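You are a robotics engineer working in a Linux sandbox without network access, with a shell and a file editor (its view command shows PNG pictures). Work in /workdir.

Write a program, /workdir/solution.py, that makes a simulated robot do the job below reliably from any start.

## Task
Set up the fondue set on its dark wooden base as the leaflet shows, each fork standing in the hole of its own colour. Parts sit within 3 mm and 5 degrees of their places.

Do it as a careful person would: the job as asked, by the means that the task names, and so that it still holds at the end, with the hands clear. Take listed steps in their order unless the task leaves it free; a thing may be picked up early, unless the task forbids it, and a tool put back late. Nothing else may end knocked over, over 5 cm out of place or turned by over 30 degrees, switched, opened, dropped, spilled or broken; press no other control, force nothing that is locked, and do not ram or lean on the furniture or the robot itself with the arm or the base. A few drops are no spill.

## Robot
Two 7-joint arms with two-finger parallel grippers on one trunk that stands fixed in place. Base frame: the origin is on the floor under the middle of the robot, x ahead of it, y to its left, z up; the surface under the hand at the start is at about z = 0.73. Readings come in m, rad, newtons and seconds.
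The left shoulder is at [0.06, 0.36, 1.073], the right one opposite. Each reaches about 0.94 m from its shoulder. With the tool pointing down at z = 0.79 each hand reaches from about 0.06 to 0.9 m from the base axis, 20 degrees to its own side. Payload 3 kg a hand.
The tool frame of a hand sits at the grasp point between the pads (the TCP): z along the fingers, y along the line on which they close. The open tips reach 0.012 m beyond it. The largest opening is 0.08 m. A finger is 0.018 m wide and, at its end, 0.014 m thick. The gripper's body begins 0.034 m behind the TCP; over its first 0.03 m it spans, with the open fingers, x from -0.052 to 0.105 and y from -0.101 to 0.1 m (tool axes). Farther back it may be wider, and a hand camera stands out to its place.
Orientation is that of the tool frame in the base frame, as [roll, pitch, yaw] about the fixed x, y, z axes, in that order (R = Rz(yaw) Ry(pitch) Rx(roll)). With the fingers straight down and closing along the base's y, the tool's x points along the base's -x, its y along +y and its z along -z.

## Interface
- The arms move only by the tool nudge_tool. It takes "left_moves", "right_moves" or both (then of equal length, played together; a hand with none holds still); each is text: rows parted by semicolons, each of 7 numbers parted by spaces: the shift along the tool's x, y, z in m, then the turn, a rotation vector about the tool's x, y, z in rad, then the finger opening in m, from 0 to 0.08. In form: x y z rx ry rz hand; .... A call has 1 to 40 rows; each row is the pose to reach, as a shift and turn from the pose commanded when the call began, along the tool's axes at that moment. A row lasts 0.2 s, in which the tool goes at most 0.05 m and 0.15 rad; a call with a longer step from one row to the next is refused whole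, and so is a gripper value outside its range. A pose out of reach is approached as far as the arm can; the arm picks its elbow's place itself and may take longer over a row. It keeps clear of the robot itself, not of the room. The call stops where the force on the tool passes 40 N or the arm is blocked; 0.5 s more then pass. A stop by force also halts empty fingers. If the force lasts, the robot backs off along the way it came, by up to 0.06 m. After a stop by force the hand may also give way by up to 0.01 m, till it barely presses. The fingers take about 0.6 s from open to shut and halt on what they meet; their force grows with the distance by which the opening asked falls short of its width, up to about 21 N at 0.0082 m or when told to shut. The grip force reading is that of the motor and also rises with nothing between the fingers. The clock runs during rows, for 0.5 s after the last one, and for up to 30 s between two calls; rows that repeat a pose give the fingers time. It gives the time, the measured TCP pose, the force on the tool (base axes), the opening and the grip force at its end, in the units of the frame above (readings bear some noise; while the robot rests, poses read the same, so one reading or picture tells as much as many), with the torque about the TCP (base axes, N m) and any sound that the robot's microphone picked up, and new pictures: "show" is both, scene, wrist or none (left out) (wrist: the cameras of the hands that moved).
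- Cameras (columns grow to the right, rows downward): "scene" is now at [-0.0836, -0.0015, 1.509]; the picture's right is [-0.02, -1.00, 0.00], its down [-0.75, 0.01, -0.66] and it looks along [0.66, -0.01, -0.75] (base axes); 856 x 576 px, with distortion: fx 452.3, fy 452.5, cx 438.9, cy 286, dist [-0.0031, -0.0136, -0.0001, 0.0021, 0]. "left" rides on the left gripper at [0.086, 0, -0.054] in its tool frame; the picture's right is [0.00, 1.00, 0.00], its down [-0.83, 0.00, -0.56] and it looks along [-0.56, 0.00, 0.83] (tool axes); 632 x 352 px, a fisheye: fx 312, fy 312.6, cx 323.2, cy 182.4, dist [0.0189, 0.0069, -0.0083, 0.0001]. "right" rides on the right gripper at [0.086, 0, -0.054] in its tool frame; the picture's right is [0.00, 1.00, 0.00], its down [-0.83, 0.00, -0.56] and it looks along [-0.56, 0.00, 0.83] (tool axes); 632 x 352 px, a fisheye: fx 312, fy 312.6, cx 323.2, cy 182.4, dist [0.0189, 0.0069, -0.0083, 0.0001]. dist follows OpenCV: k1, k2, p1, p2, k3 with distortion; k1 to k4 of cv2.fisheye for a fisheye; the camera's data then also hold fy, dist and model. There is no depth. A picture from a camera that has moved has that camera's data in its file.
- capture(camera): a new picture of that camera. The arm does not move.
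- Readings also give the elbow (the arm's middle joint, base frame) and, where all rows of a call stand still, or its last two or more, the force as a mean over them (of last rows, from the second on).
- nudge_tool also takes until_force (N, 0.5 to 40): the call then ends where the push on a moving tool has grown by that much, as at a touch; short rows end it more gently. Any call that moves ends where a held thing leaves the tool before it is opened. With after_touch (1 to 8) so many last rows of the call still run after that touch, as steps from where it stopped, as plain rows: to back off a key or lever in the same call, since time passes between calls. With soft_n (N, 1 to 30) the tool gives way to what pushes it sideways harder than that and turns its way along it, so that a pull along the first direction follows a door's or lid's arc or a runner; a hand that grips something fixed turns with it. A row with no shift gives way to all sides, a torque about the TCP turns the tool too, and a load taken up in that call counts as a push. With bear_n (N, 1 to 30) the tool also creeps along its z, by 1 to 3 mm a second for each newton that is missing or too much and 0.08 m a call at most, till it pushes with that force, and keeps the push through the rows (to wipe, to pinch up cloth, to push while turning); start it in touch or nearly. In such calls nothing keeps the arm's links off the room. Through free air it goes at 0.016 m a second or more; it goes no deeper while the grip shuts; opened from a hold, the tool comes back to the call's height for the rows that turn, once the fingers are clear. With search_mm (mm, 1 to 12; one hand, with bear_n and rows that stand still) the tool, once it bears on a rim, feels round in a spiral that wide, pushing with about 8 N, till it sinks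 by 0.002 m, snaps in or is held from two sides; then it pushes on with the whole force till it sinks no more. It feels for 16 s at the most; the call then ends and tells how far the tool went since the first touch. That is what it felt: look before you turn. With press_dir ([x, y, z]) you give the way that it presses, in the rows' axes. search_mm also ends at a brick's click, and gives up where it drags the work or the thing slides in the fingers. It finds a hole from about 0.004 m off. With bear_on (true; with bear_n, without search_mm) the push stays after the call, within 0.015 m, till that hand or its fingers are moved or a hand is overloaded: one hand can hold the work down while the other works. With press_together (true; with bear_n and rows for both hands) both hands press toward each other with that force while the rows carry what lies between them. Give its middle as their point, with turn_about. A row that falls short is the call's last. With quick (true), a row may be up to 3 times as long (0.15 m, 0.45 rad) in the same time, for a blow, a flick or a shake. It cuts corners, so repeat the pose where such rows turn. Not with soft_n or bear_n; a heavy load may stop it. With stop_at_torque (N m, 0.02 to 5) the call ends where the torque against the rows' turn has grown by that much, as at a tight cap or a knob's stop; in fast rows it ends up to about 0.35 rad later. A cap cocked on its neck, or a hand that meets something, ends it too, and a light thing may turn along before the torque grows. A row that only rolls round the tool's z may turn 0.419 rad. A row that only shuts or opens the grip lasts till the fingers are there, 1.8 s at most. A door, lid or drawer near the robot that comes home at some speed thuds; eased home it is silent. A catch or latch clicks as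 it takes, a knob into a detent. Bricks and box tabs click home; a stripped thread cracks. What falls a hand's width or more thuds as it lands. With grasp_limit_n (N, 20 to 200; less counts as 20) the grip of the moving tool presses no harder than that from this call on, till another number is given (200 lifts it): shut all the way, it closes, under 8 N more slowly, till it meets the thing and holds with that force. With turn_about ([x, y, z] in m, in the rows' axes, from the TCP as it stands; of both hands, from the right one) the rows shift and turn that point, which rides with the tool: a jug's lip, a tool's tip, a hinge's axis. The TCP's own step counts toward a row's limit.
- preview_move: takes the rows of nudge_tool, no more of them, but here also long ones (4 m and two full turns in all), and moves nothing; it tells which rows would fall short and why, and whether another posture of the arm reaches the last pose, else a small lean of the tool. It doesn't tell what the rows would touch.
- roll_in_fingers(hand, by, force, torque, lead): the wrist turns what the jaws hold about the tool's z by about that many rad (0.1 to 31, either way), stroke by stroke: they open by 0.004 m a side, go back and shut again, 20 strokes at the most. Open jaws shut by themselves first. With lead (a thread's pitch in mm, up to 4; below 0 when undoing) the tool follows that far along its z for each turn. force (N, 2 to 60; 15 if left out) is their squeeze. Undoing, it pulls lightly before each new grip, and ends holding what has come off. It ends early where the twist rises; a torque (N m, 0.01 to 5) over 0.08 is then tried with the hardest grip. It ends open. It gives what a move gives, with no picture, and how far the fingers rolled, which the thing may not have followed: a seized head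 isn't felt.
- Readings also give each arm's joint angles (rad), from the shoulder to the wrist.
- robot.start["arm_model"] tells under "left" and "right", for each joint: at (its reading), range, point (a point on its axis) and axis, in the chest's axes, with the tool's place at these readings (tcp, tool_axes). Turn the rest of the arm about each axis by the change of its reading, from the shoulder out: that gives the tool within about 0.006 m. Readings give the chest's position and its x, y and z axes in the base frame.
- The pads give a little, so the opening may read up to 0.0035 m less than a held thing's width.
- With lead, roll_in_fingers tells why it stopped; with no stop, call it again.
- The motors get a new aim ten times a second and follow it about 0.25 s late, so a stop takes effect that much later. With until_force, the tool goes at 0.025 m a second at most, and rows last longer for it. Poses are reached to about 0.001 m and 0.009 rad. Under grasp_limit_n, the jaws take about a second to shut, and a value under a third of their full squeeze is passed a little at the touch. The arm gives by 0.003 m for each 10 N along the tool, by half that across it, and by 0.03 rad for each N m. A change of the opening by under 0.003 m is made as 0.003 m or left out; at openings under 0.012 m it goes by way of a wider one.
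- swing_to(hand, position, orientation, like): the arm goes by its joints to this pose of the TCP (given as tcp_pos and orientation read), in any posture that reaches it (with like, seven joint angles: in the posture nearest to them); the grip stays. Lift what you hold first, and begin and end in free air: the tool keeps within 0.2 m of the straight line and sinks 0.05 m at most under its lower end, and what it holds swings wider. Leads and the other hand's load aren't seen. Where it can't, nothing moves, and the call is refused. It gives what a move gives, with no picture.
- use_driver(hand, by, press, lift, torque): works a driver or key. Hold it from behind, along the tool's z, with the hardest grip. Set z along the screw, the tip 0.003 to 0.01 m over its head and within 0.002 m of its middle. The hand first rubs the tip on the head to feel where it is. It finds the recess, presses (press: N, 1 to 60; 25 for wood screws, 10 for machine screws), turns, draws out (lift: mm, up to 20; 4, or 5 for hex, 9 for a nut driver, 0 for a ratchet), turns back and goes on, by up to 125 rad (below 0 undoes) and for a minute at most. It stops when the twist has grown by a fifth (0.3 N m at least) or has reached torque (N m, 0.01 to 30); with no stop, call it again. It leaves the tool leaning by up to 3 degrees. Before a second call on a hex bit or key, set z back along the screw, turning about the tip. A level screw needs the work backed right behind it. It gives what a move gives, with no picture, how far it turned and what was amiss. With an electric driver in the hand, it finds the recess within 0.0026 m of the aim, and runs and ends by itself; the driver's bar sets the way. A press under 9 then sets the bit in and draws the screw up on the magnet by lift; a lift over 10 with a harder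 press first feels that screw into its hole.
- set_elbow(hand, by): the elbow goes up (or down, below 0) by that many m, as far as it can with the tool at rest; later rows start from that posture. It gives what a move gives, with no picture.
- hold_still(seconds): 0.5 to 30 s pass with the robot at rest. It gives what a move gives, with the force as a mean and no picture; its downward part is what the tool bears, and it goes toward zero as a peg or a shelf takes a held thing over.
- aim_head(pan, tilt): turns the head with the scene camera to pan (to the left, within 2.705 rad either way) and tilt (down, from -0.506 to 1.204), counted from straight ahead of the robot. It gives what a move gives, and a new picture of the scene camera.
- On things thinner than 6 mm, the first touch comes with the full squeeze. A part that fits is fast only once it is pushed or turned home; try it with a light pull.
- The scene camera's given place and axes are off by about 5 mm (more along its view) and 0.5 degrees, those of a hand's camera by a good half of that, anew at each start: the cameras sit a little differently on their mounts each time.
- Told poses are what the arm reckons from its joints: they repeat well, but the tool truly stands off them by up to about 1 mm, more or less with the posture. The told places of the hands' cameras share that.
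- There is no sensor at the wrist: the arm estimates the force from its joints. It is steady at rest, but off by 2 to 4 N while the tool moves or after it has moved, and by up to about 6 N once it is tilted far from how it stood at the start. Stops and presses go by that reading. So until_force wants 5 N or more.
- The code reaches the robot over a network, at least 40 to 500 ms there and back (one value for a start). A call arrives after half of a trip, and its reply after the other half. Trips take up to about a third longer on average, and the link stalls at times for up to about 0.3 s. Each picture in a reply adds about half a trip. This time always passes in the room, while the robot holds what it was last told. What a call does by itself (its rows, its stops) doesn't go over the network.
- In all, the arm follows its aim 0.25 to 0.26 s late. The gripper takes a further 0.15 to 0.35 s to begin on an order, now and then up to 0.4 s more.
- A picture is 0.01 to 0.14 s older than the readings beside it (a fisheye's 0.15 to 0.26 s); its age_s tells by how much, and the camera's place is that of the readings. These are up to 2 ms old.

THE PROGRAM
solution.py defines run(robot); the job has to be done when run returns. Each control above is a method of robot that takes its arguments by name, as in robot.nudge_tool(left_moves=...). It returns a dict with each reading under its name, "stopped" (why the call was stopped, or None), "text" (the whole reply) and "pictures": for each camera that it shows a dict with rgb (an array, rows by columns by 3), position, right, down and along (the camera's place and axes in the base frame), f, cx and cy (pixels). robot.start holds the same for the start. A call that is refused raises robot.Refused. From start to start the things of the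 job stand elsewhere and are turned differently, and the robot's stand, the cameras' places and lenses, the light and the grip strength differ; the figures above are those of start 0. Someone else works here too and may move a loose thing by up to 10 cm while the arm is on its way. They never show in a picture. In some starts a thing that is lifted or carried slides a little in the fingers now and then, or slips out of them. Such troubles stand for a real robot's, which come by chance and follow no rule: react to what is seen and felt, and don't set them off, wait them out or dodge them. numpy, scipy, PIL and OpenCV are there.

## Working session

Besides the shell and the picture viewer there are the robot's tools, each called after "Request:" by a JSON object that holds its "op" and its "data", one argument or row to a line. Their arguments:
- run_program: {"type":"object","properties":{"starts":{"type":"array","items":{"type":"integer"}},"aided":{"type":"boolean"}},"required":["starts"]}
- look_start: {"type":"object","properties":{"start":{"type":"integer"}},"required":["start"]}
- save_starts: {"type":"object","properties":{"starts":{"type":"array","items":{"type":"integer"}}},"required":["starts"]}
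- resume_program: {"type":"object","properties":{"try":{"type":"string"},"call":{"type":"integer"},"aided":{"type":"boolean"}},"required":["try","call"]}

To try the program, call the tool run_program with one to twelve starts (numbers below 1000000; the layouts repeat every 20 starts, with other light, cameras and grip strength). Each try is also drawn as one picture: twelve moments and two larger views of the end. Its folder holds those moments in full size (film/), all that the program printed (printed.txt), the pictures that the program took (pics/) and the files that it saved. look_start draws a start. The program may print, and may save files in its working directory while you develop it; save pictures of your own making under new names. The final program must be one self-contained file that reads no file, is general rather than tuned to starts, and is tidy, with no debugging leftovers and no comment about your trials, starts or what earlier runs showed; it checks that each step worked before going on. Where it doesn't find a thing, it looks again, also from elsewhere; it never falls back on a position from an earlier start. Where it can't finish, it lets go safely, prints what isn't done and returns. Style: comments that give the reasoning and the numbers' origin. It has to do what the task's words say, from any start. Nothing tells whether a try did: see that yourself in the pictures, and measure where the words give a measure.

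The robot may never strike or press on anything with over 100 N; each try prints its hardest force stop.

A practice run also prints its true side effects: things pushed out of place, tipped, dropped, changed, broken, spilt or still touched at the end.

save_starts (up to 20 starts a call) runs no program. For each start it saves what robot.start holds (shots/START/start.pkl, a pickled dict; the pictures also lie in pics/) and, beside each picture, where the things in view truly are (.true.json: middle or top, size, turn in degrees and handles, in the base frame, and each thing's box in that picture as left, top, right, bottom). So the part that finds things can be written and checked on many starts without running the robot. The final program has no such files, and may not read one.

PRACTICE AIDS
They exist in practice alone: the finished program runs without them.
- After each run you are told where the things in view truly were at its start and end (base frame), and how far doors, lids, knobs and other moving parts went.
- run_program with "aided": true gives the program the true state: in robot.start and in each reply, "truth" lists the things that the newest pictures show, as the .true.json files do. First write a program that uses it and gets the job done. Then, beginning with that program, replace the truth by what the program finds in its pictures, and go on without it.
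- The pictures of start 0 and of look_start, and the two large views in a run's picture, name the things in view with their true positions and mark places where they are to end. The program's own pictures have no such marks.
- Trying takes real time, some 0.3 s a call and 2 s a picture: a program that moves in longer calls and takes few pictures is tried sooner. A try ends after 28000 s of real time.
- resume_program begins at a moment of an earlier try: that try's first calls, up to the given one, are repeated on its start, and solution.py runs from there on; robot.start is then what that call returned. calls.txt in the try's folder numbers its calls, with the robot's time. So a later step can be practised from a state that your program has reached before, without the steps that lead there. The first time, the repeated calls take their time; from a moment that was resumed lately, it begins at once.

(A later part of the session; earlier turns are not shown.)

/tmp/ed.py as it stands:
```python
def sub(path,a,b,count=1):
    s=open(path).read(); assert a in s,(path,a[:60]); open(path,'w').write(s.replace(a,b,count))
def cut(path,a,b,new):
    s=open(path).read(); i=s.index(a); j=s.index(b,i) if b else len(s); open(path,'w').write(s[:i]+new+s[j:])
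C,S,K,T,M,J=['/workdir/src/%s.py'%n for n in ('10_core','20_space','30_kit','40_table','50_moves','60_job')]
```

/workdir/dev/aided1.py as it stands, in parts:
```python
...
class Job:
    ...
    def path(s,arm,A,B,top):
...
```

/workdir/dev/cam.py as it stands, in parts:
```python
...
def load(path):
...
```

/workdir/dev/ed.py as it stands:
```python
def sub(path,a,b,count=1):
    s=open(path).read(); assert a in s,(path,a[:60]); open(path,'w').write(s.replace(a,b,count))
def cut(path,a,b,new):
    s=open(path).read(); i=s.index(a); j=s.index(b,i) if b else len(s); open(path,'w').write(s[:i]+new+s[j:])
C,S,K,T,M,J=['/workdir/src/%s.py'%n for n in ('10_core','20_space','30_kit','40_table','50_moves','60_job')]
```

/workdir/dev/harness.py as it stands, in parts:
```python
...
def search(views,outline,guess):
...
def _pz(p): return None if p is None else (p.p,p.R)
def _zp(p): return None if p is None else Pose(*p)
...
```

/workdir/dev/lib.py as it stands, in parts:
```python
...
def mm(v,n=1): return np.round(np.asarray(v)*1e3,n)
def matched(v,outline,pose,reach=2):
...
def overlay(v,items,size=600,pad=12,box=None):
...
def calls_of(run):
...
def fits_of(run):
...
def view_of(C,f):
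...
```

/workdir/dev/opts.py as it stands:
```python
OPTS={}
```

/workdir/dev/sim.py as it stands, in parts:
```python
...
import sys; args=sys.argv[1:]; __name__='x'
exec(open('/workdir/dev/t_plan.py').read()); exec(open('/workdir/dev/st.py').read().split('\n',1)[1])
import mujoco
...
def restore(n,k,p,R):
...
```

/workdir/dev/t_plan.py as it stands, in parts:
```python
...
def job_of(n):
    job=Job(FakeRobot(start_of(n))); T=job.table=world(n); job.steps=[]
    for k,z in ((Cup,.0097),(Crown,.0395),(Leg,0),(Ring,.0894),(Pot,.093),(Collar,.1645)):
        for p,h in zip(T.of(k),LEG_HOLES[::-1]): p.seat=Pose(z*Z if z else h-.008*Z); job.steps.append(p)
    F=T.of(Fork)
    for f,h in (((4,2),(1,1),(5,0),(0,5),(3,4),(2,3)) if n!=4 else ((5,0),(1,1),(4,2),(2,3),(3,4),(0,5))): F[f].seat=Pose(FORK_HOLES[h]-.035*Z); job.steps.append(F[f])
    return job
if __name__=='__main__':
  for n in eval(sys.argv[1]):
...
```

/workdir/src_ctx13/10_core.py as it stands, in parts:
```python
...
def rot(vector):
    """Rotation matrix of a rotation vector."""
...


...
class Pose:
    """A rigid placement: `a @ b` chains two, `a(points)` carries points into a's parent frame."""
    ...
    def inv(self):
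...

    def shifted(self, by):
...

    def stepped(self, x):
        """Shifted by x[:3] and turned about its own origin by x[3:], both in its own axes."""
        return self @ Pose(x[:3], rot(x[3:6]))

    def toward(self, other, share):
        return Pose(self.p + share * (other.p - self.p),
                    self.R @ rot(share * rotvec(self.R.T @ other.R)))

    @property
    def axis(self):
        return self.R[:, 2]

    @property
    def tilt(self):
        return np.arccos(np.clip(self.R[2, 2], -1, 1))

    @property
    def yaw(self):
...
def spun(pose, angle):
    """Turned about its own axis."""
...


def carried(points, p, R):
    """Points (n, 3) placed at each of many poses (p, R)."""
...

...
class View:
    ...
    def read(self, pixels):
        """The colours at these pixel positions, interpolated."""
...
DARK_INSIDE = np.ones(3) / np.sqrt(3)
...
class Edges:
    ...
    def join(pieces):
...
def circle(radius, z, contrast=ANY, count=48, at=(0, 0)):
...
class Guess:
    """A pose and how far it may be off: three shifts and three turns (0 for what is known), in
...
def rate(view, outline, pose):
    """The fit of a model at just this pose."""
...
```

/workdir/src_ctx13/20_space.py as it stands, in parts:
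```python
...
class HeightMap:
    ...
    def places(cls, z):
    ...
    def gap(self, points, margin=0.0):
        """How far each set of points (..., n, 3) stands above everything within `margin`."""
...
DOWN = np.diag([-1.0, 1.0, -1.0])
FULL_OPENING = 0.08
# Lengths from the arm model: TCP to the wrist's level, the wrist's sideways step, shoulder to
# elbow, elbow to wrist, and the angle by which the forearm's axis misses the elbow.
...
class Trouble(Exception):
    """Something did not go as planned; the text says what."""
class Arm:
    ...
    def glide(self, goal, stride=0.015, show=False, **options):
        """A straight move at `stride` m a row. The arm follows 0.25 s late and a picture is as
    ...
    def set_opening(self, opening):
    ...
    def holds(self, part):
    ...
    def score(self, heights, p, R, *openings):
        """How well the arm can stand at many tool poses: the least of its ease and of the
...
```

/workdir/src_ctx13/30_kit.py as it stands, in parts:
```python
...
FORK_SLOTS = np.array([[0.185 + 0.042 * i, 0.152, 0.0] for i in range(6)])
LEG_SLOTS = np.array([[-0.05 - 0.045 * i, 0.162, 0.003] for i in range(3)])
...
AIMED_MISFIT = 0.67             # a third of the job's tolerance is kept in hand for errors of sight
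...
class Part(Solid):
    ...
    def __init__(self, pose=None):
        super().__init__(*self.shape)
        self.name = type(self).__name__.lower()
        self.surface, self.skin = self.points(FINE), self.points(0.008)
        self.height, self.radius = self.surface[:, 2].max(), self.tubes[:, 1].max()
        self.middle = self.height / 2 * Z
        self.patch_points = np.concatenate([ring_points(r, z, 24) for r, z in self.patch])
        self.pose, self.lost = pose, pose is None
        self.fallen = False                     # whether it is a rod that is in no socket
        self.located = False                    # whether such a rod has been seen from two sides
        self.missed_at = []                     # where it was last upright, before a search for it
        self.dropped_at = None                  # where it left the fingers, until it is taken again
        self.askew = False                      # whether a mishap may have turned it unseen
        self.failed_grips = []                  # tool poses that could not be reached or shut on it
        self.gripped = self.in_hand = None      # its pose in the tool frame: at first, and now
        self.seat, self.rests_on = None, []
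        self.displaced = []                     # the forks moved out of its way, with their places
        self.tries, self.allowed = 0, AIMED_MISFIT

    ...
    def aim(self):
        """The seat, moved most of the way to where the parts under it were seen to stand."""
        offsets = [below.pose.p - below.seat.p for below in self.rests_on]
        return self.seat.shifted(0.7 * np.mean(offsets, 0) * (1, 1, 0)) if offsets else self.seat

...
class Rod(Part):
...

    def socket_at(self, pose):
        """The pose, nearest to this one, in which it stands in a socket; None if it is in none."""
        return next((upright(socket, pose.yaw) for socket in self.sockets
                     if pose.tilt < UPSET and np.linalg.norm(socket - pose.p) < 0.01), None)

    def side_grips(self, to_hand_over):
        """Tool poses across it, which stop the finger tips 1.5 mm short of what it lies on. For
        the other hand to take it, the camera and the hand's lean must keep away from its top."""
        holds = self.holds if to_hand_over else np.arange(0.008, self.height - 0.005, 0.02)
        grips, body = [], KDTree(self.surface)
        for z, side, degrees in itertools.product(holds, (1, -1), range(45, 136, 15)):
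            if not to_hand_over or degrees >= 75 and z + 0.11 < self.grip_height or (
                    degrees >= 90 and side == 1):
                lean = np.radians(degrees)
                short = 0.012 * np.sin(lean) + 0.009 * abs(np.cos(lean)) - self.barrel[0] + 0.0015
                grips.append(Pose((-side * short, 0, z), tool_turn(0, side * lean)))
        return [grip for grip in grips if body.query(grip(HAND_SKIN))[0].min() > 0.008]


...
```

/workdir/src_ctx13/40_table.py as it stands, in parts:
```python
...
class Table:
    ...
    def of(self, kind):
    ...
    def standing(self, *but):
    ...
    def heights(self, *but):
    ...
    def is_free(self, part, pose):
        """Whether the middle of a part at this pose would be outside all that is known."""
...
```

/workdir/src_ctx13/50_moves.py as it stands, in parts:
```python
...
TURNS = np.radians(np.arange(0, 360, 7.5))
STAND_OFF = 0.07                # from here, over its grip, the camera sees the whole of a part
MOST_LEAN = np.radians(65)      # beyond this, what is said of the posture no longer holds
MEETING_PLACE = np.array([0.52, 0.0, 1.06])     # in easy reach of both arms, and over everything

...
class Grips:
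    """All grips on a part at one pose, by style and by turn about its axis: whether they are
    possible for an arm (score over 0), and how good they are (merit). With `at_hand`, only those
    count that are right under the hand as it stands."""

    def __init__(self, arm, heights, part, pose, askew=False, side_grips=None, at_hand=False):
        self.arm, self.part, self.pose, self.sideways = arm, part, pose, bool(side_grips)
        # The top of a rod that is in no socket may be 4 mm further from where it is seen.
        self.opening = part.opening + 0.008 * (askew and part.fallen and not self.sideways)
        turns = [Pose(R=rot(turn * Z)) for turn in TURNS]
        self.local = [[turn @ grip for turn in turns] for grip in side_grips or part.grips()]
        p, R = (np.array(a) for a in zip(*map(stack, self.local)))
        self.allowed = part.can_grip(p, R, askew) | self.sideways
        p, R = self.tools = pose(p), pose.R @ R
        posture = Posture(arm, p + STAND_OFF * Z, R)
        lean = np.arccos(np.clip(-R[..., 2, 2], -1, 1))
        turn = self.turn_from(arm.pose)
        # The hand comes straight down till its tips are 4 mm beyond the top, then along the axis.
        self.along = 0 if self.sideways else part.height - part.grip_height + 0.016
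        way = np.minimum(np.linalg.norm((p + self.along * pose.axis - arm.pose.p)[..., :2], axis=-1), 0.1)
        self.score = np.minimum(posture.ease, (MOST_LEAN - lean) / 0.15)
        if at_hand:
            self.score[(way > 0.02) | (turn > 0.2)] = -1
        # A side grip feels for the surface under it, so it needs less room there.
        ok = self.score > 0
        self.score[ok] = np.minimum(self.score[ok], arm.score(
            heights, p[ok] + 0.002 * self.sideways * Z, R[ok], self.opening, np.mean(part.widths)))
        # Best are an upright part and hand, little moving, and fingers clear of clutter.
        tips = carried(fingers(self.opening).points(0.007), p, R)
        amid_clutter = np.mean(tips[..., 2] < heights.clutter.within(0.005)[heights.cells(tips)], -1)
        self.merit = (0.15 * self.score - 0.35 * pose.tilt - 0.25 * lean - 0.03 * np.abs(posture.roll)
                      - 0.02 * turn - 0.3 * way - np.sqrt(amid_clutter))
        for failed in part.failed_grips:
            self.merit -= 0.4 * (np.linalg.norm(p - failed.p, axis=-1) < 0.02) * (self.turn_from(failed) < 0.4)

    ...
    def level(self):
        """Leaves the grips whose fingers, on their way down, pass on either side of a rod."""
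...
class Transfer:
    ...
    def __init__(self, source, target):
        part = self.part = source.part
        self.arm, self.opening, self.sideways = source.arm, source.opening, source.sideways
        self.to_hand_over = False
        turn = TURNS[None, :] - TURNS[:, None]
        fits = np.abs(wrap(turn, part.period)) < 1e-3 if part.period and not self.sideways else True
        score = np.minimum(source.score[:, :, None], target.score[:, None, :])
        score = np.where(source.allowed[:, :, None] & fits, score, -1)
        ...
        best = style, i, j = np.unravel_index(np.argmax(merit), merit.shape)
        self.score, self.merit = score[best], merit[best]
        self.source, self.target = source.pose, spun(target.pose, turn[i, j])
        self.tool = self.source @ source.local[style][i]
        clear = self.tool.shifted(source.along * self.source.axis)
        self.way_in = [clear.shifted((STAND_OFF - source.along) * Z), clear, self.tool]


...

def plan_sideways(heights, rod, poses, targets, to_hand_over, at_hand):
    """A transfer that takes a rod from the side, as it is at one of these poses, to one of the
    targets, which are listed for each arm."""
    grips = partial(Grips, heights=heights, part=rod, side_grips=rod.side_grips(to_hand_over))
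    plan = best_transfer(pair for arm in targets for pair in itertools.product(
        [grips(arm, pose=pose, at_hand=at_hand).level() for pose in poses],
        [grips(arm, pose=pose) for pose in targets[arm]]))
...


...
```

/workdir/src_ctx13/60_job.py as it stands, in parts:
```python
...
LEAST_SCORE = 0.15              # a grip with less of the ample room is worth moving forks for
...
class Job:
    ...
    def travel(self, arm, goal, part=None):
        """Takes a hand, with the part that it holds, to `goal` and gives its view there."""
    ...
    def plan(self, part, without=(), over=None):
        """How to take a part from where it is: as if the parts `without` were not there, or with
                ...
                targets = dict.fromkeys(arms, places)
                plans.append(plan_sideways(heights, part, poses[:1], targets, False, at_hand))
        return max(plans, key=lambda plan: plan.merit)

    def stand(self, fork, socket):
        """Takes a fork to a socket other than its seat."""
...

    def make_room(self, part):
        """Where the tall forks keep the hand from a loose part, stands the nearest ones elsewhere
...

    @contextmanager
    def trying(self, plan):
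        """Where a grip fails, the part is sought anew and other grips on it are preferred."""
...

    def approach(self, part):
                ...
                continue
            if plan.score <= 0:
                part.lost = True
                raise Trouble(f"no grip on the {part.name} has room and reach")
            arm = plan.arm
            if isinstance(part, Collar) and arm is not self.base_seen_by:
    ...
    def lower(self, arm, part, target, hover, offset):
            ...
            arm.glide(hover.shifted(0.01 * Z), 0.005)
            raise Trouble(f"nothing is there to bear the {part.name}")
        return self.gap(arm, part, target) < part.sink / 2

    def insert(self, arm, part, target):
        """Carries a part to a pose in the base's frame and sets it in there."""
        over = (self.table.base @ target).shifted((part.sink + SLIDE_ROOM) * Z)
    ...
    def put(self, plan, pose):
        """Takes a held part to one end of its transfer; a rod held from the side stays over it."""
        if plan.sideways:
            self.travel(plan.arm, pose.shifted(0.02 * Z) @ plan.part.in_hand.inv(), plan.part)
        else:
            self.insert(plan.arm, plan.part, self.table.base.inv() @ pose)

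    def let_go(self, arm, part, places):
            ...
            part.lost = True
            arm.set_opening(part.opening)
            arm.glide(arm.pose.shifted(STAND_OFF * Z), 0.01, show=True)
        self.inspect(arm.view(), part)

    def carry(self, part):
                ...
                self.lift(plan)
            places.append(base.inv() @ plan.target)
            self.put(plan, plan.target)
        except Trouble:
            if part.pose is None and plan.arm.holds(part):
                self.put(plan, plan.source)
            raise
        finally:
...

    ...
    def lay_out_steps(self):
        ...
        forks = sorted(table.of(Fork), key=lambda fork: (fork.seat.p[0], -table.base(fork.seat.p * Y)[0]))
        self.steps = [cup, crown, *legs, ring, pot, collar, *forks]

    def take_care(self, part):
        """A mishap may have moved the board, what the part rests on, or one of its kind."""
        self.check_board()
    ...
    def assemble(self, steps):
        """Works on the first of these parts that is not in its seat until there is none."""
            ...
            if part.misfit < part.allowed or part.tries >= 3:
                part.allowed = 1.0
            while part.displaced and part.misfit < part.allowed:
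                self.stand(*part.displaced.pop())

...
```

```bash
cd /workdir; cat > dev/t_undo.py <<'EOF'
exec(open('/workdir/dev/sim.py').read())
L=[c for c in pickle.load(open(args[0],'rb')) if c[2]=='none']
for i,(n,k,kind,p,R) in enumerate(L):
    homes=[q.pose for q in job_of(n).steps]
    job,f=restore(n,k,p,R); T=job.table; out=[]
    for j in range(k-1,-1,-1):
        job.steps[j].pose=homes[j]
        if j>8: continue
        s=job.plan(f).score; out.append('%d:%.2f'%(j,s))
        if s>.3: break
    else: out.append('all gone %.2f'%job.plan(f,T.standing(f)).score)
    print(i,n,k,' '.join(out),flush=True)
EOF
export OMP_NUM_THREADS=1 OPENBLAS_NUM_THREADS=1; (timeout 570 python dev/t_undo.py dev/fall_fork_1.pkl > /tmp/o1 2>&1 & timeout 570 python dev/t_undo.py dev/fall_leg_2.pkl > /tmp/o2 2>&1; wait); cat /tmp/o1; echo; cat /tmp/o2
```

```text
0 1 8 7:-1.00 6:-1.00 5:-1.00 4:-1.00 3:-1.00 2:-1.00 1:-1.00 0:-1.00 all gone 0.49
1 2 13 8:-1.00 7:-1.00 6:-1.00 5:-1.00 4:0.67
2 16 8 7:-1.00 6:-1.00 5:-1.00 4:-1.00 3:-1.00 2:-1.00 1:-1.00 0:-1.00 all gone -1.00
3 0 13 8:-1.00 7:-1.00 6:-1.00 5:0.31
4 0 11 8:-1.00 7:-1.00 6:0.65
5 13 10 8:-1.00 7:-1.00 6:-1.00 5:0.67
6 19 9 8:-1.00 7:-1.00 6:-1.00 5:-1.00 4:-1.00 3:-1.00 2:-1.00 1:-1.00 0:-1.00 all gone 0.03
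7 9 11 8:-1.00 7:-1.00 6:-1.00 5:-1.00 4:-1.00 3:-1.00 2:-1.00 1:-1.00 0:-1.00 all gone -1.00
8 3 10 8:-1.00 7:-1.00 6:-1.00 5:-1.00 4:-1.00 3:-1.00 2:-1.00 1:-1.00 0:-1.00 all gone -1.00
9 5 11 8:-1.00 7:-1.00 6:0.33
10 5 12 8:-1.00 7:-1.00 6:0.17 5:0.78
11 2 11 8:-1.00 7:-1.00 6:0.40
12 7 9 8:0.20 7:0.20 6:-1.00 5:0.33
13 5 8 7:-1.00 6:-1.00 5:-1.00 4:-1.00 3:-1.00 2:-1.00 1:-1.00 0:-1.00 all gone -1.00

0 5 4 3:-5.69 2:-5.69 1:-5.69 0:-5.69 all gone -5.69
1 13 4 3:-6.98 2:0.33
2 15 4 3:-4.55 2:-4.55 1:-4.55 0:-4.55 all gone -4.55
3 9 4 3:-5.10 2:-5.10 1:-5.10 0:-5.10 all gone -5.10
4 6 3 2:0.49
5 11 3 2:-1.78 1:-1.78 0:-1.78 all gone -1.78
6 9 4 3:0.33
7 10 2 1:-6.37 0:-6.37 all gone -6.37
8 8 3 2:-9.45 1:-9.45 0:-9.45 all gone -9.45
9 11 4 3:-3.95 2:-3.95 1:-3.95 0:-3.95 all gone 0.37
10 2 4 3:-8.14 2:-8.14 1:-8.14 0:-8.14 all gone -8.14
11 3 4 3:-6.13 2:-6.13 1:-6.13 0:0.56
12 16 4 3:-6.38 2:0.11 1:0.16 0:1.00
13 13 3 2:0.50
14 1 3 2:-3.52 1:-3.52 0:-3.52 all gone -3.52
15 0 2 1:-11.02 0:-11.02 all gone -11.02
16 4 3 2:-1.47 1:0.33
17 16 3 2:-11.41 1:-11.41 0:0.55
18 1 4 3:-6.01 2:-6.01 1:0.33
19 14 2 1:-10.52 0:-10.52 all gone -10.52
20 9 4 3:-6.96 2:0.60
```

```bash
cd /workdir; cat > dev/t_skew.py <<'EOF'
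exec(open('/workdir/dev/sim.py').read())
L=[c for c in pickle.load(open(args[0],'rb')) if c[2]=='none']
def skew_best(job,f):
    T=job.table; H=T.heights(f); pose=T.base@f.pose; out=[]; sg=f.side_grips(False); floor=T.heights(f,*[p for p in T.of((Pot,Collar,Ring)) if p.misfit<1])
    for deg in (20,35,50,65):
        best=-1
        for s in np.radians([deg,-deg]):
            piv=[Pose(g.p[2]*Z) for g in sg]; tw=[q@Pose(R=rot(s*X))@q.inv() for q in piv]
            op=f.opening; f.opening=(2*f.barrel[0]+.018*abs(np.sin(s)))/np.cos(s)+.008
            for arm in job.arms:
                g=Grips(arm,H,f,pose,side_grips=[t@g for t,g in zip(tw,sg)]).level()
                for a,b in np.argwhere(g.score>max(best,0)):
                    turned=pose@Pose(R=rot(TURNS[b]*Z))@tw[a]
                    if all(floor.gap(pose.toward(turned@Pose(R=rot(-TURNS[b]*Z)),u)(np.linspace(0,f.height,40)[:,None]*Z))>-.002 for u in (.5,1)): best=max(best,g.score[a,b])
            f.opening=op
        out.append(best)
    return out
for i,(n,k,kind,p,R) in enumerate(L):
    homes=[q.pose for q in job_of(n).steps]
    job,f=restore(n,k,p,R); T=job.table; a=skew_best(job,f); b=c=[]
    if max(a)<.3:
        for j in range(k-1,7 if k>7 else 1,-1): job.steps[j].pose=homes[j]
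        b=skew_best(job,f)
        if max(b)<.3:
            for j in range(k-1,4 if k>7 else -1,-1): job.steps[j].pose=homes[j]
            c=skew_best(job,f)
    print(i,n,k,np.round(a,2),np.round(b,2),np.round(c,2),flush=True)
EOF
export OMP_NUM_THREADS=1 OPENBLAS_NUM_THREADS=1; (timeout 570 python dev/t_skew.py dev/fall_fork_1.pkl > /tmp/o1 2>&1 & timeout 570 python dev/t_skew.py dev/fall_leg_2.pkl > /tmp/o2 2>&1; wait); cat /tmp/o1; echo; cat /tmp/o2
```

```text
0 1 8 [-1 -1 -1 -1] [-1 -1 -1 -1] [ 0.41 -1.   -1.   -1.  ]
1 2 13 [-1 -1 -1 -1] [-1 -1 -1 -1] [ 0.33 -1.   -1.   -1.  ]
2 16 8 [-1 -1 -1 -1] [-1 -1 -1 -1] [-1 -1 -1 -1]
3 0 13 [-1 -1 -1 -1] [-1 -1 -1 -1] [ 0.59 -1.   -1.   -1.  ]
4 0 11 [-1 -1 -1 -1] [-1 -1 -1 -1] [0.97 1.   0.73 0.67]
5 13 10 [-1.   -1.    0.07  0.16] [-1.   -1.    0.07  0.16] [0.56 0.45 0.45 0.67]
6 19 9 [-1.   -1.   -1.    0.11] [-1.   -1.   -1.    0.11] [-1.   -1.   -1.    0.11]
7 9 11 [-1.    0.09 -1.   -1.  ] [-1.    0.09 -1.   -1.  ] [-1 -1 -1 -1]
8 3 10 [-1 -1 -1 -1] [-1 -1 -1 -1] [-1 -1 -1 -1]
9 5 11 [-1 -1 -1 -1] [-1 -1 -1 -1] [ 1.    0.67 -1.   -1.  ]
10 5 12 [-1 -1 -1 -1] [-1 -1 -1 -1] [ 0.68  0.56 -1.   -1.  ]
11 2 11 [ 0.29 -1.   -1.   -1.  ] [ 0.29 -1.   -1.   -1.  ] [ 0.58 -1.   -1.   -1.  ]
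12 7 9 [-1 -1 -1 -1] [-1 -1 -1 -1] [ 1.    0.44 -1.   -1.  ]
13 5 8 [-1 -1 -1 -1] [-1 -1 -1 -1] [-1 -1 -1 -1]

0 5 4 [ 0.3 -1.  -1.  -1. ] [] []
1 13 4 [-1 -1 -1 -1] [ 0.6  -1.   -1.    0.33] []
2 15 4 [-1 -1 -1 -1] [-1 -1 -1 -1] [-1 -1 -1 -1]
3 9 4 [-1 -1 -1 -1] [-1 -1 -1 -1] [-1 -1 -1 -1]
4 6 3 [ 0.06 -1.   -1.   -1.  ] [ 1. -1. -1. -1.] []
5 11 3 [ 0.67  0.   -1.   -1.  ] [] []
6 9 4 [0.49 0.33 0.33 0.67] [] []
7 10 2 [-1 -1 -1 -1] [-1 -1 -1 -1] [-1 -1 -1 -1]
8 8 3 [ 0.33 -1.   -1.   -1.  ] [] []
9 11 4 [ 0.38 -1.   -1.   -1.  ] [] []
10 2 4 [ 0.22  0.33 -1.   -1.  ] [] []
11 3 4 [ 0.33 -1.   -1.   -1.  ] [] []
12 16 4 [-1 -1 -1 -1] [ 0.05 -1.   -1.   -1.  ] [1. 1. 1. 1.]
13 13 3 [-1.    0.33 -1.   -1.  ] [] []
14 1 3 [ 1. -1. -1. -1.] [] []
15 0 2 [-1 -1 -1 -1] [-1 -1 -1 -1] [-1 -1 -1 -1]
16 4 3 [ 0.33 -1.   -1.    0.12] [] []
17 16 3 [-1 -1 -1 -1] [ 0.33  0.22 -1.   -1.  ] []
18 1 4 [ 0.67 -1.   -1.   -1.  ] [] []
19 14 2 [-1 -1 -1 -1] [-1 -1 -1 -1] [-1 -1 -1 -1]
20 9 4 [0.14 0.42 0.33 0.83] [] []
```

```bash
cd /workdir; export OMP_NUM_THREADS=1 OPENBLAS_NUM_THREADS=1; ( (for k in cup crown ring; do echo $k; timeout 190 python dev/sim.py 3 40 $k run; done) > /tmp/o1 2>&1 & (for k in pot collar; do echo $k; timeout 280 python dev/sim.py 3 40 $k run; done) > /tmp/o2 2>&1; wait); cat /tmp/o1 /tmp/o2 | cut -c1-100
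```

```text
cup
2 9 0 none -4.97 [ 64. 133.  28.] [ 86. 105.  28.] tilt 90 0s
6 10 0 none -1.05 [ 66. 147.  28.] [ 99. 132.  28.] tilt 90 0s
10 18 0 none -3.22 [ 81. 160.  28.] [ 55. 135.  28.] tilt 90 0s
25 17 0 none -2.82 [15. 94. 28.] [ 17. 130.  28.] tilt 90 1s
33 2 0 none -7.30 [ 55. 183.  28.] [ 40. 151.  28.] tilt 90 0s
{'direct': 35, 'none': 5}
crown
{'direct': 40}
ring
{'direct': 40}
pot
6 10 6 none -1.00 [197.  -5.  14.] [221.  -5.  89.] tilt 18 0s
{'direct': 39, 'none': 1}
collar
8 7 7 none -12.87 [-127.   98.   51.] [-127.   88.   30.] tilt 154 0s
9 19 7 none -10.75 [-91. 102.  51.] [-97.  94.  29.] tilt 155 0s
14 12 7 none -12.92 [-126.   97.   51.] [-126.   86.   30.] tilt 154 0s
20 14 7 none -11.87 [-115.  122.   43.] [-115.  117.   20.] tilt 168 0s
21 0 7 none -12.10 [-107.  125.   43.] [-108.  120.   20.] tilt 169 1s
24 16 7 none -11.80 [-106.  122.   43.] [-106.  117.   20.] tilt 168 0s
32 17 7 none -10.42 [-92.  88.  52.] [-98.  75.  33.] tilt 143 0s
37 4 7 none -11.61 [-88. 141.  41.] [-88. 137.  18.] tilt 170 0s
38 16 7 none -10.76 [-103.  167.   35.] [-103.  167.   11.] tilt 180 0s
39 10 7 none -10.55 [-23. 184.  41.] [-23. 188.  17.] tilt 171 0s
{'direct': 30, 'none': 10}
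```

```bash
cd /workdir; cat > /tmp/e1.py <<'EOF'
exec(open('/workdir/dev/ed.py').read())
# skewed side grips
sub(M,'''    count that are right under the hand as it stands."""

    def __init__(self, arm, heights, part, pose, askew=False, side_grips=None, at_hand=False):
        self.arm, self.part, self.pose, self.sideways = arm, part, pose, bool(side_grips)
        # The top of a rod that is in no socket may be 4 mm further from where it is seen.
        self.opening = part.opening + 0.008 * (askew and part.fallen and not self.sideways)
        turns = [Pose(R=rot(turn * Z)) for turn in TURNS]
        self.local = [[turn @ grip for turn in turns] for grip in side_grips or part.grips()]
''','''    count that are right under the hand as it stands. A side grip may be set at a `skew` to the
    rod, which the pads then swing round as they shut."""

    def __init__(self, arm, heights, part, pose, askew=False, side_grips=None, at_hand=False, skew=0.0):
        self.arm, self.part, self.pose, self.sideways = arm, part, pose, bool(side_grips)
        # The top of a rod that is in no socket may be 4 mm further from where it is seen.
        self.opening = part.opening + 0.008 * (askew and part.fallen and not self.sideways)
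        if skew:
            self.opening = (2 * part.barrel[0] + PAD_WIDTH * abs(np.sin(skew))) / np.cos(skew) + 0.008
        turns, grips = [Pose(R=rot(turn * Z)) for turn in TURNS], side_grips or part.grips()
        self.local = [[turn @ Pose(grip.p * Z, rot(skew * X)) @ grip.shifted(-grip.p * Z) for turn in turns]
                      for grip in grips]
''')
sub(M,'''        # A side grip feels for the surface under it, so it needs less room there.
''','''        if skew:
            spine = np.linspace(0, part.height, 40)[:, None] * Z
            swung = np.array([carried(grip.inv()(spine), *tools) for grip, *tools in zip(grips, p, R)])
            self.score[heights.gap(swung) < -0.002] = -1
        # A side grip feels for the surface under it, so it needs less room there.
''')
sub(M,'''                      - 0.02 * turn - 0.3 * way - np.sqrt(amid_clutter))''','''                      - 0.02 * turn - 0.3 * way - np.sqrt(amid_clutter) - 0.4 * abs(skew))''')
sub(M,'''        self.source, self.target = source.pose, spun(target.pose, turn[i, j])
        self.tool = self.source @ source.local[style][i]
''','''        self.tool = source.pose @ source.local[style][i]
        self.source, self.target = self.tool @ target.local[style][i].inv(), spun(target.pose, turn[i, j])
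''')
sub(M,'''def plan_sideways(heights, rod, poses, targets, to_hand_over, at_hand):
    """A transfer that takes a rod from the side, as it is at one of these poses, to one of the
    targets, which are listed for each arm."""''','''def plan_sideways(heights, rod, poses, targets, to_hand_over, at_hand, skews=(0.0,)):
    """A transfer that takes a rod from the side, as it is at one of these poses, to one of the
    targets, which are listed for each arm."""''')
sub(M,'''        [grips(arm, pose=pose, at_hand=at_hand).level() for pose in poses],''','''        [grips(arm, pose=pose, at_hand=at_hand, skew=skew).level() for pose in poses for skew in skews],''')
sub(M,'''MEETING_PLACE =''','''SKEWS = np.radians([0, 20, -20, 40, -40, 60, -60])
MEETING_PLACE =''')
sub(S,'''FULL_OPENING = 0.08
''','''FULL_OPENING, PAD_WIDTH = 0.08, 0.018
''')
sub(J,'''targets, False, at_hand))''','''targets, False, at_hand, SKEWS))''')
sub(J,'''            arm.set_opening(part.opening)
            arm.glide(arm.pose.shifted(STAND_OFF * Z), 0.01, show=True)''','''            arm.set_opening(arm.opening or max(part.opening, arm.width + 0.004))
            arm.glide(arm.pose.shifted(STAND_OFF * Z), 0.01, show=True)''')
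# undoing steps
cut(J,'    def stand(self, fork, socket):','    def make_room','''    def stand(self, part, place):
        """Takes a part to a place other than its seat."""
        seat, tries, part.seat, part.tries = part.seat, part.tries, place, 0
        try:
            self.assemble([part])
            part.tries = tries
        finally:
            part.seat, part.allowed = seat, AIMED_MISFIT

''')
sub(J,'''    @contextmanager
    def trying(''','''    def take_apart(self, part):
        """Where the set itself keeps the hand from a fallen part, undoes the last steps till there
        is room, and takes the part back to where it came from too. Tells whether it did."""
        done = [other for other in self.steps[::-1] if other is not part and other.misfit < 1]
        poses, seat, part.seat, count = [other.pose for other in done], part.seat, part.home, 0
        for n, other in enumerate(done, 1):
            if self.table.heights(other).gap((self.table.base @ other.home)(other.middle[None])) < 0:
                break
            other.pose = other.home
            if self.plan(part).score > LEAST_SCORE:
                count = n
                break
        part.seat = seat
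        for other, pose in zip(done, poses):
            other.pose = pose
        for other in done[:count] + [part] * (count > 0):
            self.stand(other, other.home)
        return count > 0

    @contextmanager
    def trying(''')
sub(J,'''            if plan.score <= 0:
                part.lost = True
                raise Trouble(f"no grip on the {part.name} has room and reach")
''','''            if plan.score <= 0:
                part.lost = not self.take_apart(part)
                raise Trouble(f"no grip on the {part.name} had room and reach")
''')
sub(J,'''        self.steps = [cup, crown, *legs, ring, pot, collar, *forks]
''','''        self.steps = [cup, crown, *legs, ring, pot, collar, *forks]
        for part in self.steps:
            part.home = part.pose
''')
sub(K,'''        self.seat, self.rests_on = None, []
''','''        self.home = self.seat = None            # where it was laid out, and where it belongs
        self.rests_on = []
''')
sub(K,'''        offsets = [below.pose.p - below.seat.p for below in self.rests_on]
''','''        offsets = [below.pose.p - below.seat.p for below in self.rests_on if below.misfit < 2]
''')
EOF
python /tmp/e1.py; grep -n "def shifted" -A4 src/10_core.py; sed -n 1,200p dev/harness.py
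```

```text
66:    def shifted(self, by):
67-        return Pose(self.p + by, self.R)
68-
69-    def stepped(self, x):
70-        """Shifted by x[:3] and turned about its own origin by x[3:], both in its own axes."""


# ======================= DEV HARNESS (not part of the final program) =======================
import pickle, time, traceback, json, os
np.set_printoptions(suppress=True, linewidth=220)
_NAMES={'burner cup':Cup,'burner crown':Crown,'stand leg':Leg,'pot ring':Ring,'cheese pot':Pot,'splash collar':Collar,'fondue fork':Fork}
def _mm(v,n=1): return np.round(np.asarray(v,float)*1e3,n)
def _elbow(r,side):
    a=[a for a in _J.arms if a.side==side][0]; R=Rotation.from_euler('xyz',r[side+'_orientation']).as_matrix(); d=np.array(r[side+'_elbow'])-Posture(a,np.array(r[side+'_tcp_pos']),R).elbow
    return 'e%d/%d'%(np.linalg.norm(d)*1e3,d[2]*1e3)
class _Proxy:
    def __init__(s,robot): s.r=robot; s.start=robot.start; s.Refused=robot.Refused; s.n=0; s.log=[]; s.truth=robot.start.get('truth'); s.save(('start',{},robot.start))
    def save(s,c):
        r=dict(c[2]); r['pictures']={k:dict(p,rgb=cv2.imencode('.png',np.asarray(p['rgb']))[1].tobytes()) for k,p in (r.get('pictures') or {}).items()}
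        with open('calls_%02d.pkl'%(s.n//60),'ab') as f: pickle.dump((c[0],c[1],r),f)
    def __getattr__(s,name):
        def call(**k):
            if s.n>=OPTS.get('cap',520): raise RuntimeError('CAP')
            s.n+=1; r=getattr(s.r,name)(**k); s.save((name,k,r))
            if r.get('truth'): s.truth=r['truth']
            s.last=r
            side='left' if 'left_moves' in k else 'right' if 'right_moves' in k else None
            if side:
                o={a:b for a,b in k.items() if 'moves' not in a and a!='press_dir'}
                extra=r['text'] if (r['stopped'] and 'as much as was asked' not in r['stopped']) or 'search_mm' in k or 'out of reach' in r['text'] or 'hear' in r['text'] or 'sound' in r['text'] else ''
                print('   #%d t%.0f %s rows %d %s -> p %s F %s w %.1f %s %s'%(s.n,r['clock'],side[0].upper(),k[side+'_moves'].count(';')+1,o,_mm(r[side+'_tcp_pos']),np.round(r[side+'_contact_force'],1),r[side+'_gripper_width']*1e3,('TOUCH ' if r['stopped'] else '')+_elbow(r,side),extra[:420].replace('\n',' | ')),flush=True)
            else: print('   #%d %s %s'%(s.n,name,k),flush=True)
            return r
        return call
_P=None;_J=None;_V=[]
def _kind_of(outline): return getattr(outline,'__self__',None)
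_search=search
_Q=[None];_MUTE=[False]
def _log(fit,v,k,guess,tag=''):
    name=k.name if k else 'base'; g=guess.at(np.zeros(6)); t=''
    if k and _P.truth:
        c=fit.pose(k.middle); T=[u for u in _P.truth if _NAMES.get(u['name']) is type(k)]
        if T: u=min(T,key=lambda u:np.linalg.norm(c-u['centre'])); t='| vs truth %s tilt %.1f yaw %.1f'%(_mm(c-u['centre']),u['tilt'],u['yaw'])
    if k and k.period: a,b=k.marks_found(v,fit.pose); tag+=' marks %.2f/%d'%(a/max(b,1),b)
    if k and not k.shows(v,fit): tag+=' NOSHOW'
    print('      fit[%d] %s sup %.2f view %.2f p %s d %s tilt %.1f yaw %.1f%s %s'%(len(_V),name,fit.support,fit.in_view,_mm(fit.pose.p),_mm(fit.pose.p-g.p),np.degrees(fit.pose.tilt),np.degrees(fit.pose.yaw),tag,t),flush=True)
    _V.append(0); pickle.dump(dict(call=_P.n,name=name,tint=getattr(k,'tint',None),askew=getattr(k,'askew',False),held=k is not None and k.pose is None,gR=k.gripped.R if k and k.gripped else None,support=fit.support,pose=(fit.pose.p,fit.pose.R),guess=(g.p,g.R),sigma=guess.sigma,frame=(guess.frame.p,guess.frame.R),cam=(v.pose.p,v.pose.R),lost=bool(k and k.lost),cast=v.arm.cast if v.arm else _J.head_cast,screens=[(p.p,p.R,so.tubes,so.boxes) for p,so in v.screens]),_FF); _FF.flush()
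def search(views,outline,guess):
    fit=_search(views,outline,guess); v=views[0]; k=_kind_of(outline)
    if v.fisheye and (k or outline is base_marks):
        if _Q[0] is not None: _Q[0].append((fit,v,k,guess))
        else: _log(fit,v,k,guess)
    return fit
_fr=fit_round
def fit_round(view,part,pose,*a):
    old,_Q[0]=_Q[0],[]
    try: fit=_fr(view,part,pose,*a)
    finally: _Q[0]=old
    if view.fisheye and old is None: _log(fit,view,part,Guess(pose,np.ones(6)))
    return fit
_sh=Job.see_held
def _see(s,arm,view,part,**k):
    _Q[0]=q=[]; old=part.in_hand
    try: _sh(s,arm,view,part,**k)
    finally: _Q[0]=None
    pose=arm.pose@part.in_hand; b=max(q,key=lambda f:f[0].merit)[0]
    _log(rate(view,part.outline,pose),view,part,Guess(arm.pose@old,np.ones(6)),' %s tcp %s best %.2f %s'%('kept' if part.in_hand is old else 'held',_mm(part.in_hand.inv().p),b.support,_mm(b.pose.p-pose.p)))
Job.see_held=_see
_plan=Job.plan
def _show(pl,tag): print('   %s %s %s score %.2f merit %.2f lean %.0f%s grip %s target %s'%(tag,pl.part.name,pl.arm.side,pl.score,pl.merit,np.degrees(np.arccos(-pl.tool.axis[2])),' HANDOVER' if pl.to_hand_over else ' LAY' if pl.sideways else '',_mm((pl.source.inv()@pl.tool).p,0),_mm((_J.table.base.inv()@pl.target).p,0)))
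def _pl(s,*a,**k): pl=_plan(s,*a,**k); _show(pl,'plan'); return pl
Job.plan=_pl
_grasp=Job.grasp
def _gr(s,pl): _show(pl,'GRASP'); _grasp(s,pl)
Job.grasp=_gr
_find=Table.find
def _fi(s,view,part,*a):
    _Q[0]=[]; t=time.process_time(); _MUTE[0]=True
    try: ok=_find(s,view,part,*a)
    finally: _Q[0]=None; _MUTE[0]=False
    print('   find %s %s %.0fs'%(part.name,ok,time.process_time()-t))
    if ok:
        v=view.behind(s.screens(part)); g=Guess(s.base@part.pose,np.full(6,1e-5)); _log(refine([v],part.outline,g,reaches=(1.5,)),v,part,g,' FOUND')
    return ok
Table.find=_fi
_loc=Table.locate
def _lo(s,rod,a,b):
    _Q[0]=[]
    try: ok=_loc(s,rod,a,b)
    finally: _Q[0]=None
    v=b.behind(s.screens(rod)); p=s.base@rod.pose; n=[unit(np.cross(p.axis,p(rod.barrel_middle)-w.pose.p)) for w in (a,b)]
    _log(rate(v,rod.outline,p),v,rod,Guess(p,np.ones(6)),' LOCATE %s first %.2f dihedral %.0f'%(ok,rate(a.behind(s.screens(rod)),rod.outline,p).support,np.degrees(np.arccos(abs(n[0]@n[1])))))
    return ok
Table.locate=_lo
_wo=Table.way_out
def _w0(s,*a): r=_wo(s,*a); print('   way_out',_mm(r)); return r
Table.way_out=_w0
_ff=fit_rod
def fit_rod(view,part,pose,sg):
    old,_Q[0]=_Q[0],[]
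    try: fit=_ff(view,part,pose,sg)
    finally: _Q[0]=old
    if old is None: _log(fit,view,part,Guess(pose,np.ones(6)),' loose')
    return fit
# ---- practice drops: OPTS['drop'] maps a part's name to the shares of its carries at which the fingers open
_COUNT={}
_follow=Arm.follow
_insert=Job.insert
_DROP=[None]
def _ins(s,arm,part,target):
    q=OPTS.get('drop',{}).get(part.name,[]); n=_COUNT.get(part.name,0)
    if not part.fallen and not getattr(part,'tried_drop',0):
        part.tried_drop=1
        _COUNT[part.name]=n+1
        if n<len(q) and q[n] is not None: _DROP[0]=q[n]
    _insert(s,arm,part,target)
def _fo(arm,route):
    if _DROP[0] is None or arm.opening: return _follow(arm,route)
    share,_DROP[0]=_DROP[0],None; k=max(int(share*len(route)),1); arm.run(route[:k]); w=arm.width
    arm.opening=min(w+.014,.08); arm.run(straight([arm.pose,route[min(k+1,len(route)-1)]],.012)+[route[min(k+1,len(route)-1)]]*2); arm.set_opening(0.0)
    print('PRACTICE DROP'); raise Trouble('practice drop')
Job.insert=_ins; Arm.follow=_fo
_lay=Job.lay_out_steps
def _l(s):
    _lay(s)
    if OPTS.get('only'): s.steps=[p for i,p in enumerate(s.steps) if i in OPTS['only']]
Job.lay_out_steps=_l
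def _pz(p): return None if p is None else (p.p,p.R)
def _zp(p): return None if p is None else Pose(*p)
_carry=Job.carry
def _ca(s,part):
    T=s.table; ix=T.parts.index
    pickle.dump(dict(base=_pz(T.base),leaflet=_pz(T.leaflet),clutter=T.clutter,head=_pz(s.head_error),casts=[s.head_cast]+[a.cast for a in s.arms],arms=[(_pz(a.mount_error),a.opening) for a in s.arms],steps=[ix(p) for p in s.steps],
        parts=[dict(kind=type(p).__name__,pose=_pz(p.pose),seat=_pz(p.seat),tint=getattr(p,'tint',None),allowed=p.allowed,lost=p.lost,fallen=p.fallen,askew=p.askew,rests=[ix(q) for q in p.rests_on]) for p in T.parts]),open('state_%03d.pkl'%_P.n,'wb'))
    _carry(s,part)
Job.carry=_ca
def _restore(s,path):
    d=pickle.load(open(path,'rb')); T=s.table=Table(_zp(d['base']),Pose()); T.leaflet=_zp(d['leaflet']); T.clutter=d['clutter']; s.head_error=_zp(d['head'])
    s.head_cast,s.arms[0].cast,s.arms[1].cast=d.get('casts',np.ones((3,3)))
    for a,(m,o) in zip(s.arms,d['arms']): a.mount_error=_zp(m); a.opening=o
    T.parts=[globals()[q['kind']](_zp(q['pose'])) for q in d['parts']]
    for p,q in zip(T.parts,d['parts']): p.seat=_zp(q['seat']); p.tint=q['tint']; p.allowed=q['allowed']; p.lost=q['lost']; p.fallen=q['fallen']; p.askew=q.get('askew',False); p.rests_on=[T.parts[i] for i in q['rests']]
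    s.steps=[T.parts[i] for i in d['steps']]
if OPTS.get('state'):
    def _w(s):
        _restore(s,OPTS['state'])
        for p in s.steps[:OPTS.get('upto',14)]:
            try: s.assemble([p])
            except Trouble as t:
                print('GAVE UP',t)
                if not OPTS.get('goon'): return
    Job.work=_w
elif OPTS.get('goon'):
    _asm=Job.assemble
    def _a(s,steps):
        if steps is not s.steps: return _asm(s,steps)
        for p in steps:
            try: _asm(s,[p])
            except Trouble as t: print('GAVE UP',t)
    Job.assemble=_a
elif OPTS.get('only'):
    def _w(s):
        s.survey(); s.lay_out_steps(); s.assemble(s.steps)
    Job.work=_w
def _trace(name):
    f=getattr(Job,name)
    def g(s,*a,**k):
        print('%s %s'%(name.upper(),' '.join(x.name for x in a if isinstance(x,Part))),flush=True); r=f(s,*a,**k)
        if name in('carry',):
            p=[x for x in a if isinstance(x,Part)][0]
            if p.pose is not None and p.seat is not None: o=p.seat.inv()@p.pose; print('   => %s off %s tilt %.1f yaw %.1f misfit %s'%(p.name,_mm(o(p.middle)-p.middle),np.degrees(o.tilt),np.degrees(o.yaw),round(p.misfit,2)))
        return r
    setattr(Job,name,g)
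for _n in('survey','seek','assign_forks','hand_over','insert','carry','review','stand','confirm','check_board'):
    if hasattr(Job,_n): _trace(_n)
_init=Job.__init__
def _i(s,r):
    global _J; _J=s; _init(s,r)
Job.__init__=_i
_cal=Arm.calibrate
def _c(s): _cal(s); print('   calib',s.side,np.round(s.cast,2),'%.2f'%s.mount_support,_mm(s.mount_error.p),np.round(rotvec(s.mount_error.R),4))
Arm.calibrate=_c
_T=[]
def _ti(s,*a): Exception.__init__(s,*a); _T.append('#%d %s'%(_P.n,'SLIP' if 'left the tool' in str(a[0])[:90] else str(a[0])[:48]))
Trouble.__init__=_ti
_run=run
def run(robot):
    global _P,_FF
    import sys; out=sys.stdout; sys.stdout=open('log.txt','w')
    _P=_Proxy(robot); _FF=open('fits.pkl','wb'); t=time.time(); tb=''
    try: _run(_P)
    except Exception: tb=traceback.format_exc(); print(tb)
    print('END calls %d real %.0f s cpu %.0f s'%(_P.n,time.time()-t,time.process_time()))
    sys.stdout.close(); sys.stdout=out
    print(tb[-700:],'TROUBLES',', '.join(_T),'misfits',' '.join('%s%.1f'%(p.name[:2],p.misfit) for p in _J.steps),[l for l in open('log.txt') if l.startswith('Not done')])
```

```bash
cd /workdir; cat > /tmp/e2.py <<'EOF'
exec(open('/workdir/dev/ed.py').read())
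cut(J,'    def stand(self, part, place):','    def make_room','''    def stand(self, part, place):
        """Takes a part to a place other than its seat, where thrice the tolerance will do."""
        seat, tries = part.seat, part.tries
        part.seat, part.tries, part.allowed = place, 0, 3.0
        try:
            self.assemble([part])
            part.tries = tries
        finally:
            part.seat, part.allowed = seat, AIMED_MISFIT

''')
cut(J,'    def take_apart(self, part):','    @contextmanager','''    def take_apart(self, part):
        """Where the set itself keeps the hand from a dropped part, undoes the last steps till there
        is room, and takes that part back to where it was laid out too. Tells whether it did."""
        done = [other for other in self.steps[::-1] if other is not part and other.misfit < 1]
        poses, seat, part.seat, count = [other.pose for other in done], part.seat, part.home, 0
        if part.dropped_at and self.plan(part, done).score > LEAST_SCORE:
            for n, other in enumerate(done, 1):
                if count or not self.table.is_free(other, other.home):
                    break
                other.pose = other.home
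                count = n * (self.plan(part).score > LEAST_SCORE)
        part.seat = seat
        for other, pose in zip(done, poses):
            other.pose = pose
        for other in done[:count] + [part][:count]:
            self.stand(other, other.home)
        return count > 0

''')
sub(J,'''                part.allowed = 1.0
''','''                part.allowed = max(part.allowed, 1.0)
''')
sub(J,'part.home = part.pose\n','part.home = part.home or part.pose\n')
sub(K,'''        self.home = self.seat = None            # where it was laid out, and where it belongs
''','''        self.home, self.seat = pose, None       # where it was laid out, and where it belongs
''')
# put back by the base's frame
sub(J,'''        """Takes a held part to one end of its transfer; a rod held from the side stays over it."""
        if plan.sideways:
            self.travel(plan.arm, pose.shifted(0.02 * Z) @ plan.part.in_hand.inv(), plan.part)
        else:
            self.insert(plan.arm, plan.part, self.table.base.inv() @ pose)
''','''        """Takes a held part to a pose in the base's frame; a rod held from the side stays over it."""
        arm, part = plan.arm, plan.part
        if plan.sideways:
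            self.travel(arm, self.table.base @ pose.shifted(0.02 * Z) @ part.in_hand.inv(), part)
        else:
            self.insert(arm, part, part.socket_at(pose) or pose)
''')
sub(J,'''            places.append(base.inv() @ plan.target)
            self.put(plan, plan.target)
        except Trouble:
            if part.pose is None and plan.arm.holds(part):
                self.put(plan, plan.source)
''','''            places.append(base.inv() @ plan.target)
            self.put(plan, places[-1])
        except Trouble:
            if part.pose is None and plan.arm.holds(part):
                self.put(plan, base.inv() @ plan.source)
''')
s=open(K).read(); i=s.index('    def socket_at(self, pose):'); j=s.index('    def side_grips'); blk=s[i:j]; s=s[:i]+s[j:]
s=s.replace('''    @property
    def lies(self):''',blk+'''    @property
    def lies(self):'''); open(K,'w').write(s)
# push on
sub(J,'''            raise Trouble(f"nothing is there to bear the {part.name}")
''','''            raise Trouble(f"nothing is there to bear the {part.name}")
        # From 3 mm down it is past the chamfer and only rubs, which a firmer push overcomes.
        if part.sink / 2 < self.gap(arm, part, target) < part.sink - 0.003:
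            arm.glide(arm.pose.shifted(-(part.sink + 0.004) * Z), 0.0015, until_force=14)
''')
H='/workdir/dev/harness.py'
sub(H,"seat=_pz(p.seat),tint","seat=_pz(p.seat),home=_pz(p.home),drop=_pz(p.dropped_at),tint")
sub(H,"p.seat=_zp(q['seat']); p.tint","p.seat=_zp(q['seat']); p.home=_zp(q.get('home') or pickle.load(open(sorted(glob.glob(os.path.dirname(path)+'/state_*'))[0],'rb'))['parts'][T.parts.index(p)]['pose']); p.dropped_at=_zp(q.get('drop',q['pose'] if q['lost'] else None)); p.tint")
sub(H,"import pickle, time,","import glob, pickle, time,")
sub(H,"        for p in s.steps[:OPTS.get('upto',14)]:","        if not OPTS.get('goon'): return s.assemble(s.steps[:OPTS.get('upto',14)])\n        for p in s.steps[:OPTS.get('upto',14)]:")
sub(H,"'stand','confirm'","'stand','take_apart','confirm'")
sub(H,"' LAY' if pl.sideways else ''","' LAY o%.0f'%(pl.opening*1e3) if pl.sideways else ''")
sub('/workdir/dev/t_plan.py',"    return job\nif __name__","    for p in job.steps: p.home=p.pose\n    return job\nif __name__")
EOF
python /tmp/e2.py; cat > dev/t_rack.py <<'EOF'
exec(open('/workdir/dev/lib.py').read())
R={'fork':(FORK_SLOTS,.030,.006),'leg':(LEG_SLOTS,.011,.0041)}; res={k:[] for k in R}; ims=[]
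for run in sys.argv[1:]:
    C=calls_of(run)
    for f in fits_of(run):
        if f['name']!='base' or f['support']<.8: continue
        v=view_of(C,f); B=Pose(*f['pose'])
        if rate(v,base_marks,B).in_view<.5: continue
        for k,(S_,z,r) in R.items():
            for i,h in enumerate(S_):
                E=circle(r,z,DARK_INSIDE,24,h); 
                if np.linalg.norm(B(h)-v.pose.p)>.4: continue
                ft=search([v],lambda eye:E,Guess(B,[.002,.002,1e-5,1e-5,1e-5,1e-5]))
                if ft.support>.6 and ft.in_view>.9:
                    e,P,n,ff,w=matched(v,lambda _:E,ft.pose); res[k].append((i,*mm((B.inv()@ft.pose).p[:2]),np.median(np.sum((ff-P)*n,1)),ft.support))
                    if np.linalg.norm(B(h)-v.pose.p)<.26 and len(ims)<12 and np.random.rand()<.2: ims.append(overlay(v,[(lambda _:E,B)],250))
for k,a in res.items():
    a=np.array(a)
    for i in np.unique(a[:,0]): b=a[a[:,0]==i]; print(k,i,len(b),np.round(np.median(b[:,1:],0),2),np.round(b[:,1:3].std(0),2))
EOF
python dev/t_rack.py 027_start242 027_start243 027_start244 027_start245
```

```text
fork 0.0 7 [ 0.3   0.3  -0.29  1.  ] [0.21 0.13]
fork 1.0 1 [ 0.3  -0.1  -0.65  0.79] [0. 0.]
fork 4.0 1 [ 0.5  -0.2  -0.58  0.92] [0. 0.]
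leg 0.0 9 [0.   0.7  0.17 1.  ] [0.22 0.35]
leg 1.0 10 [-0.1   0.7   0.21  1.  ] [0.2  0.31]
leg 2.0 8 [-0.35  0.6   0.22  1.  ] [0.13 0.24]
```

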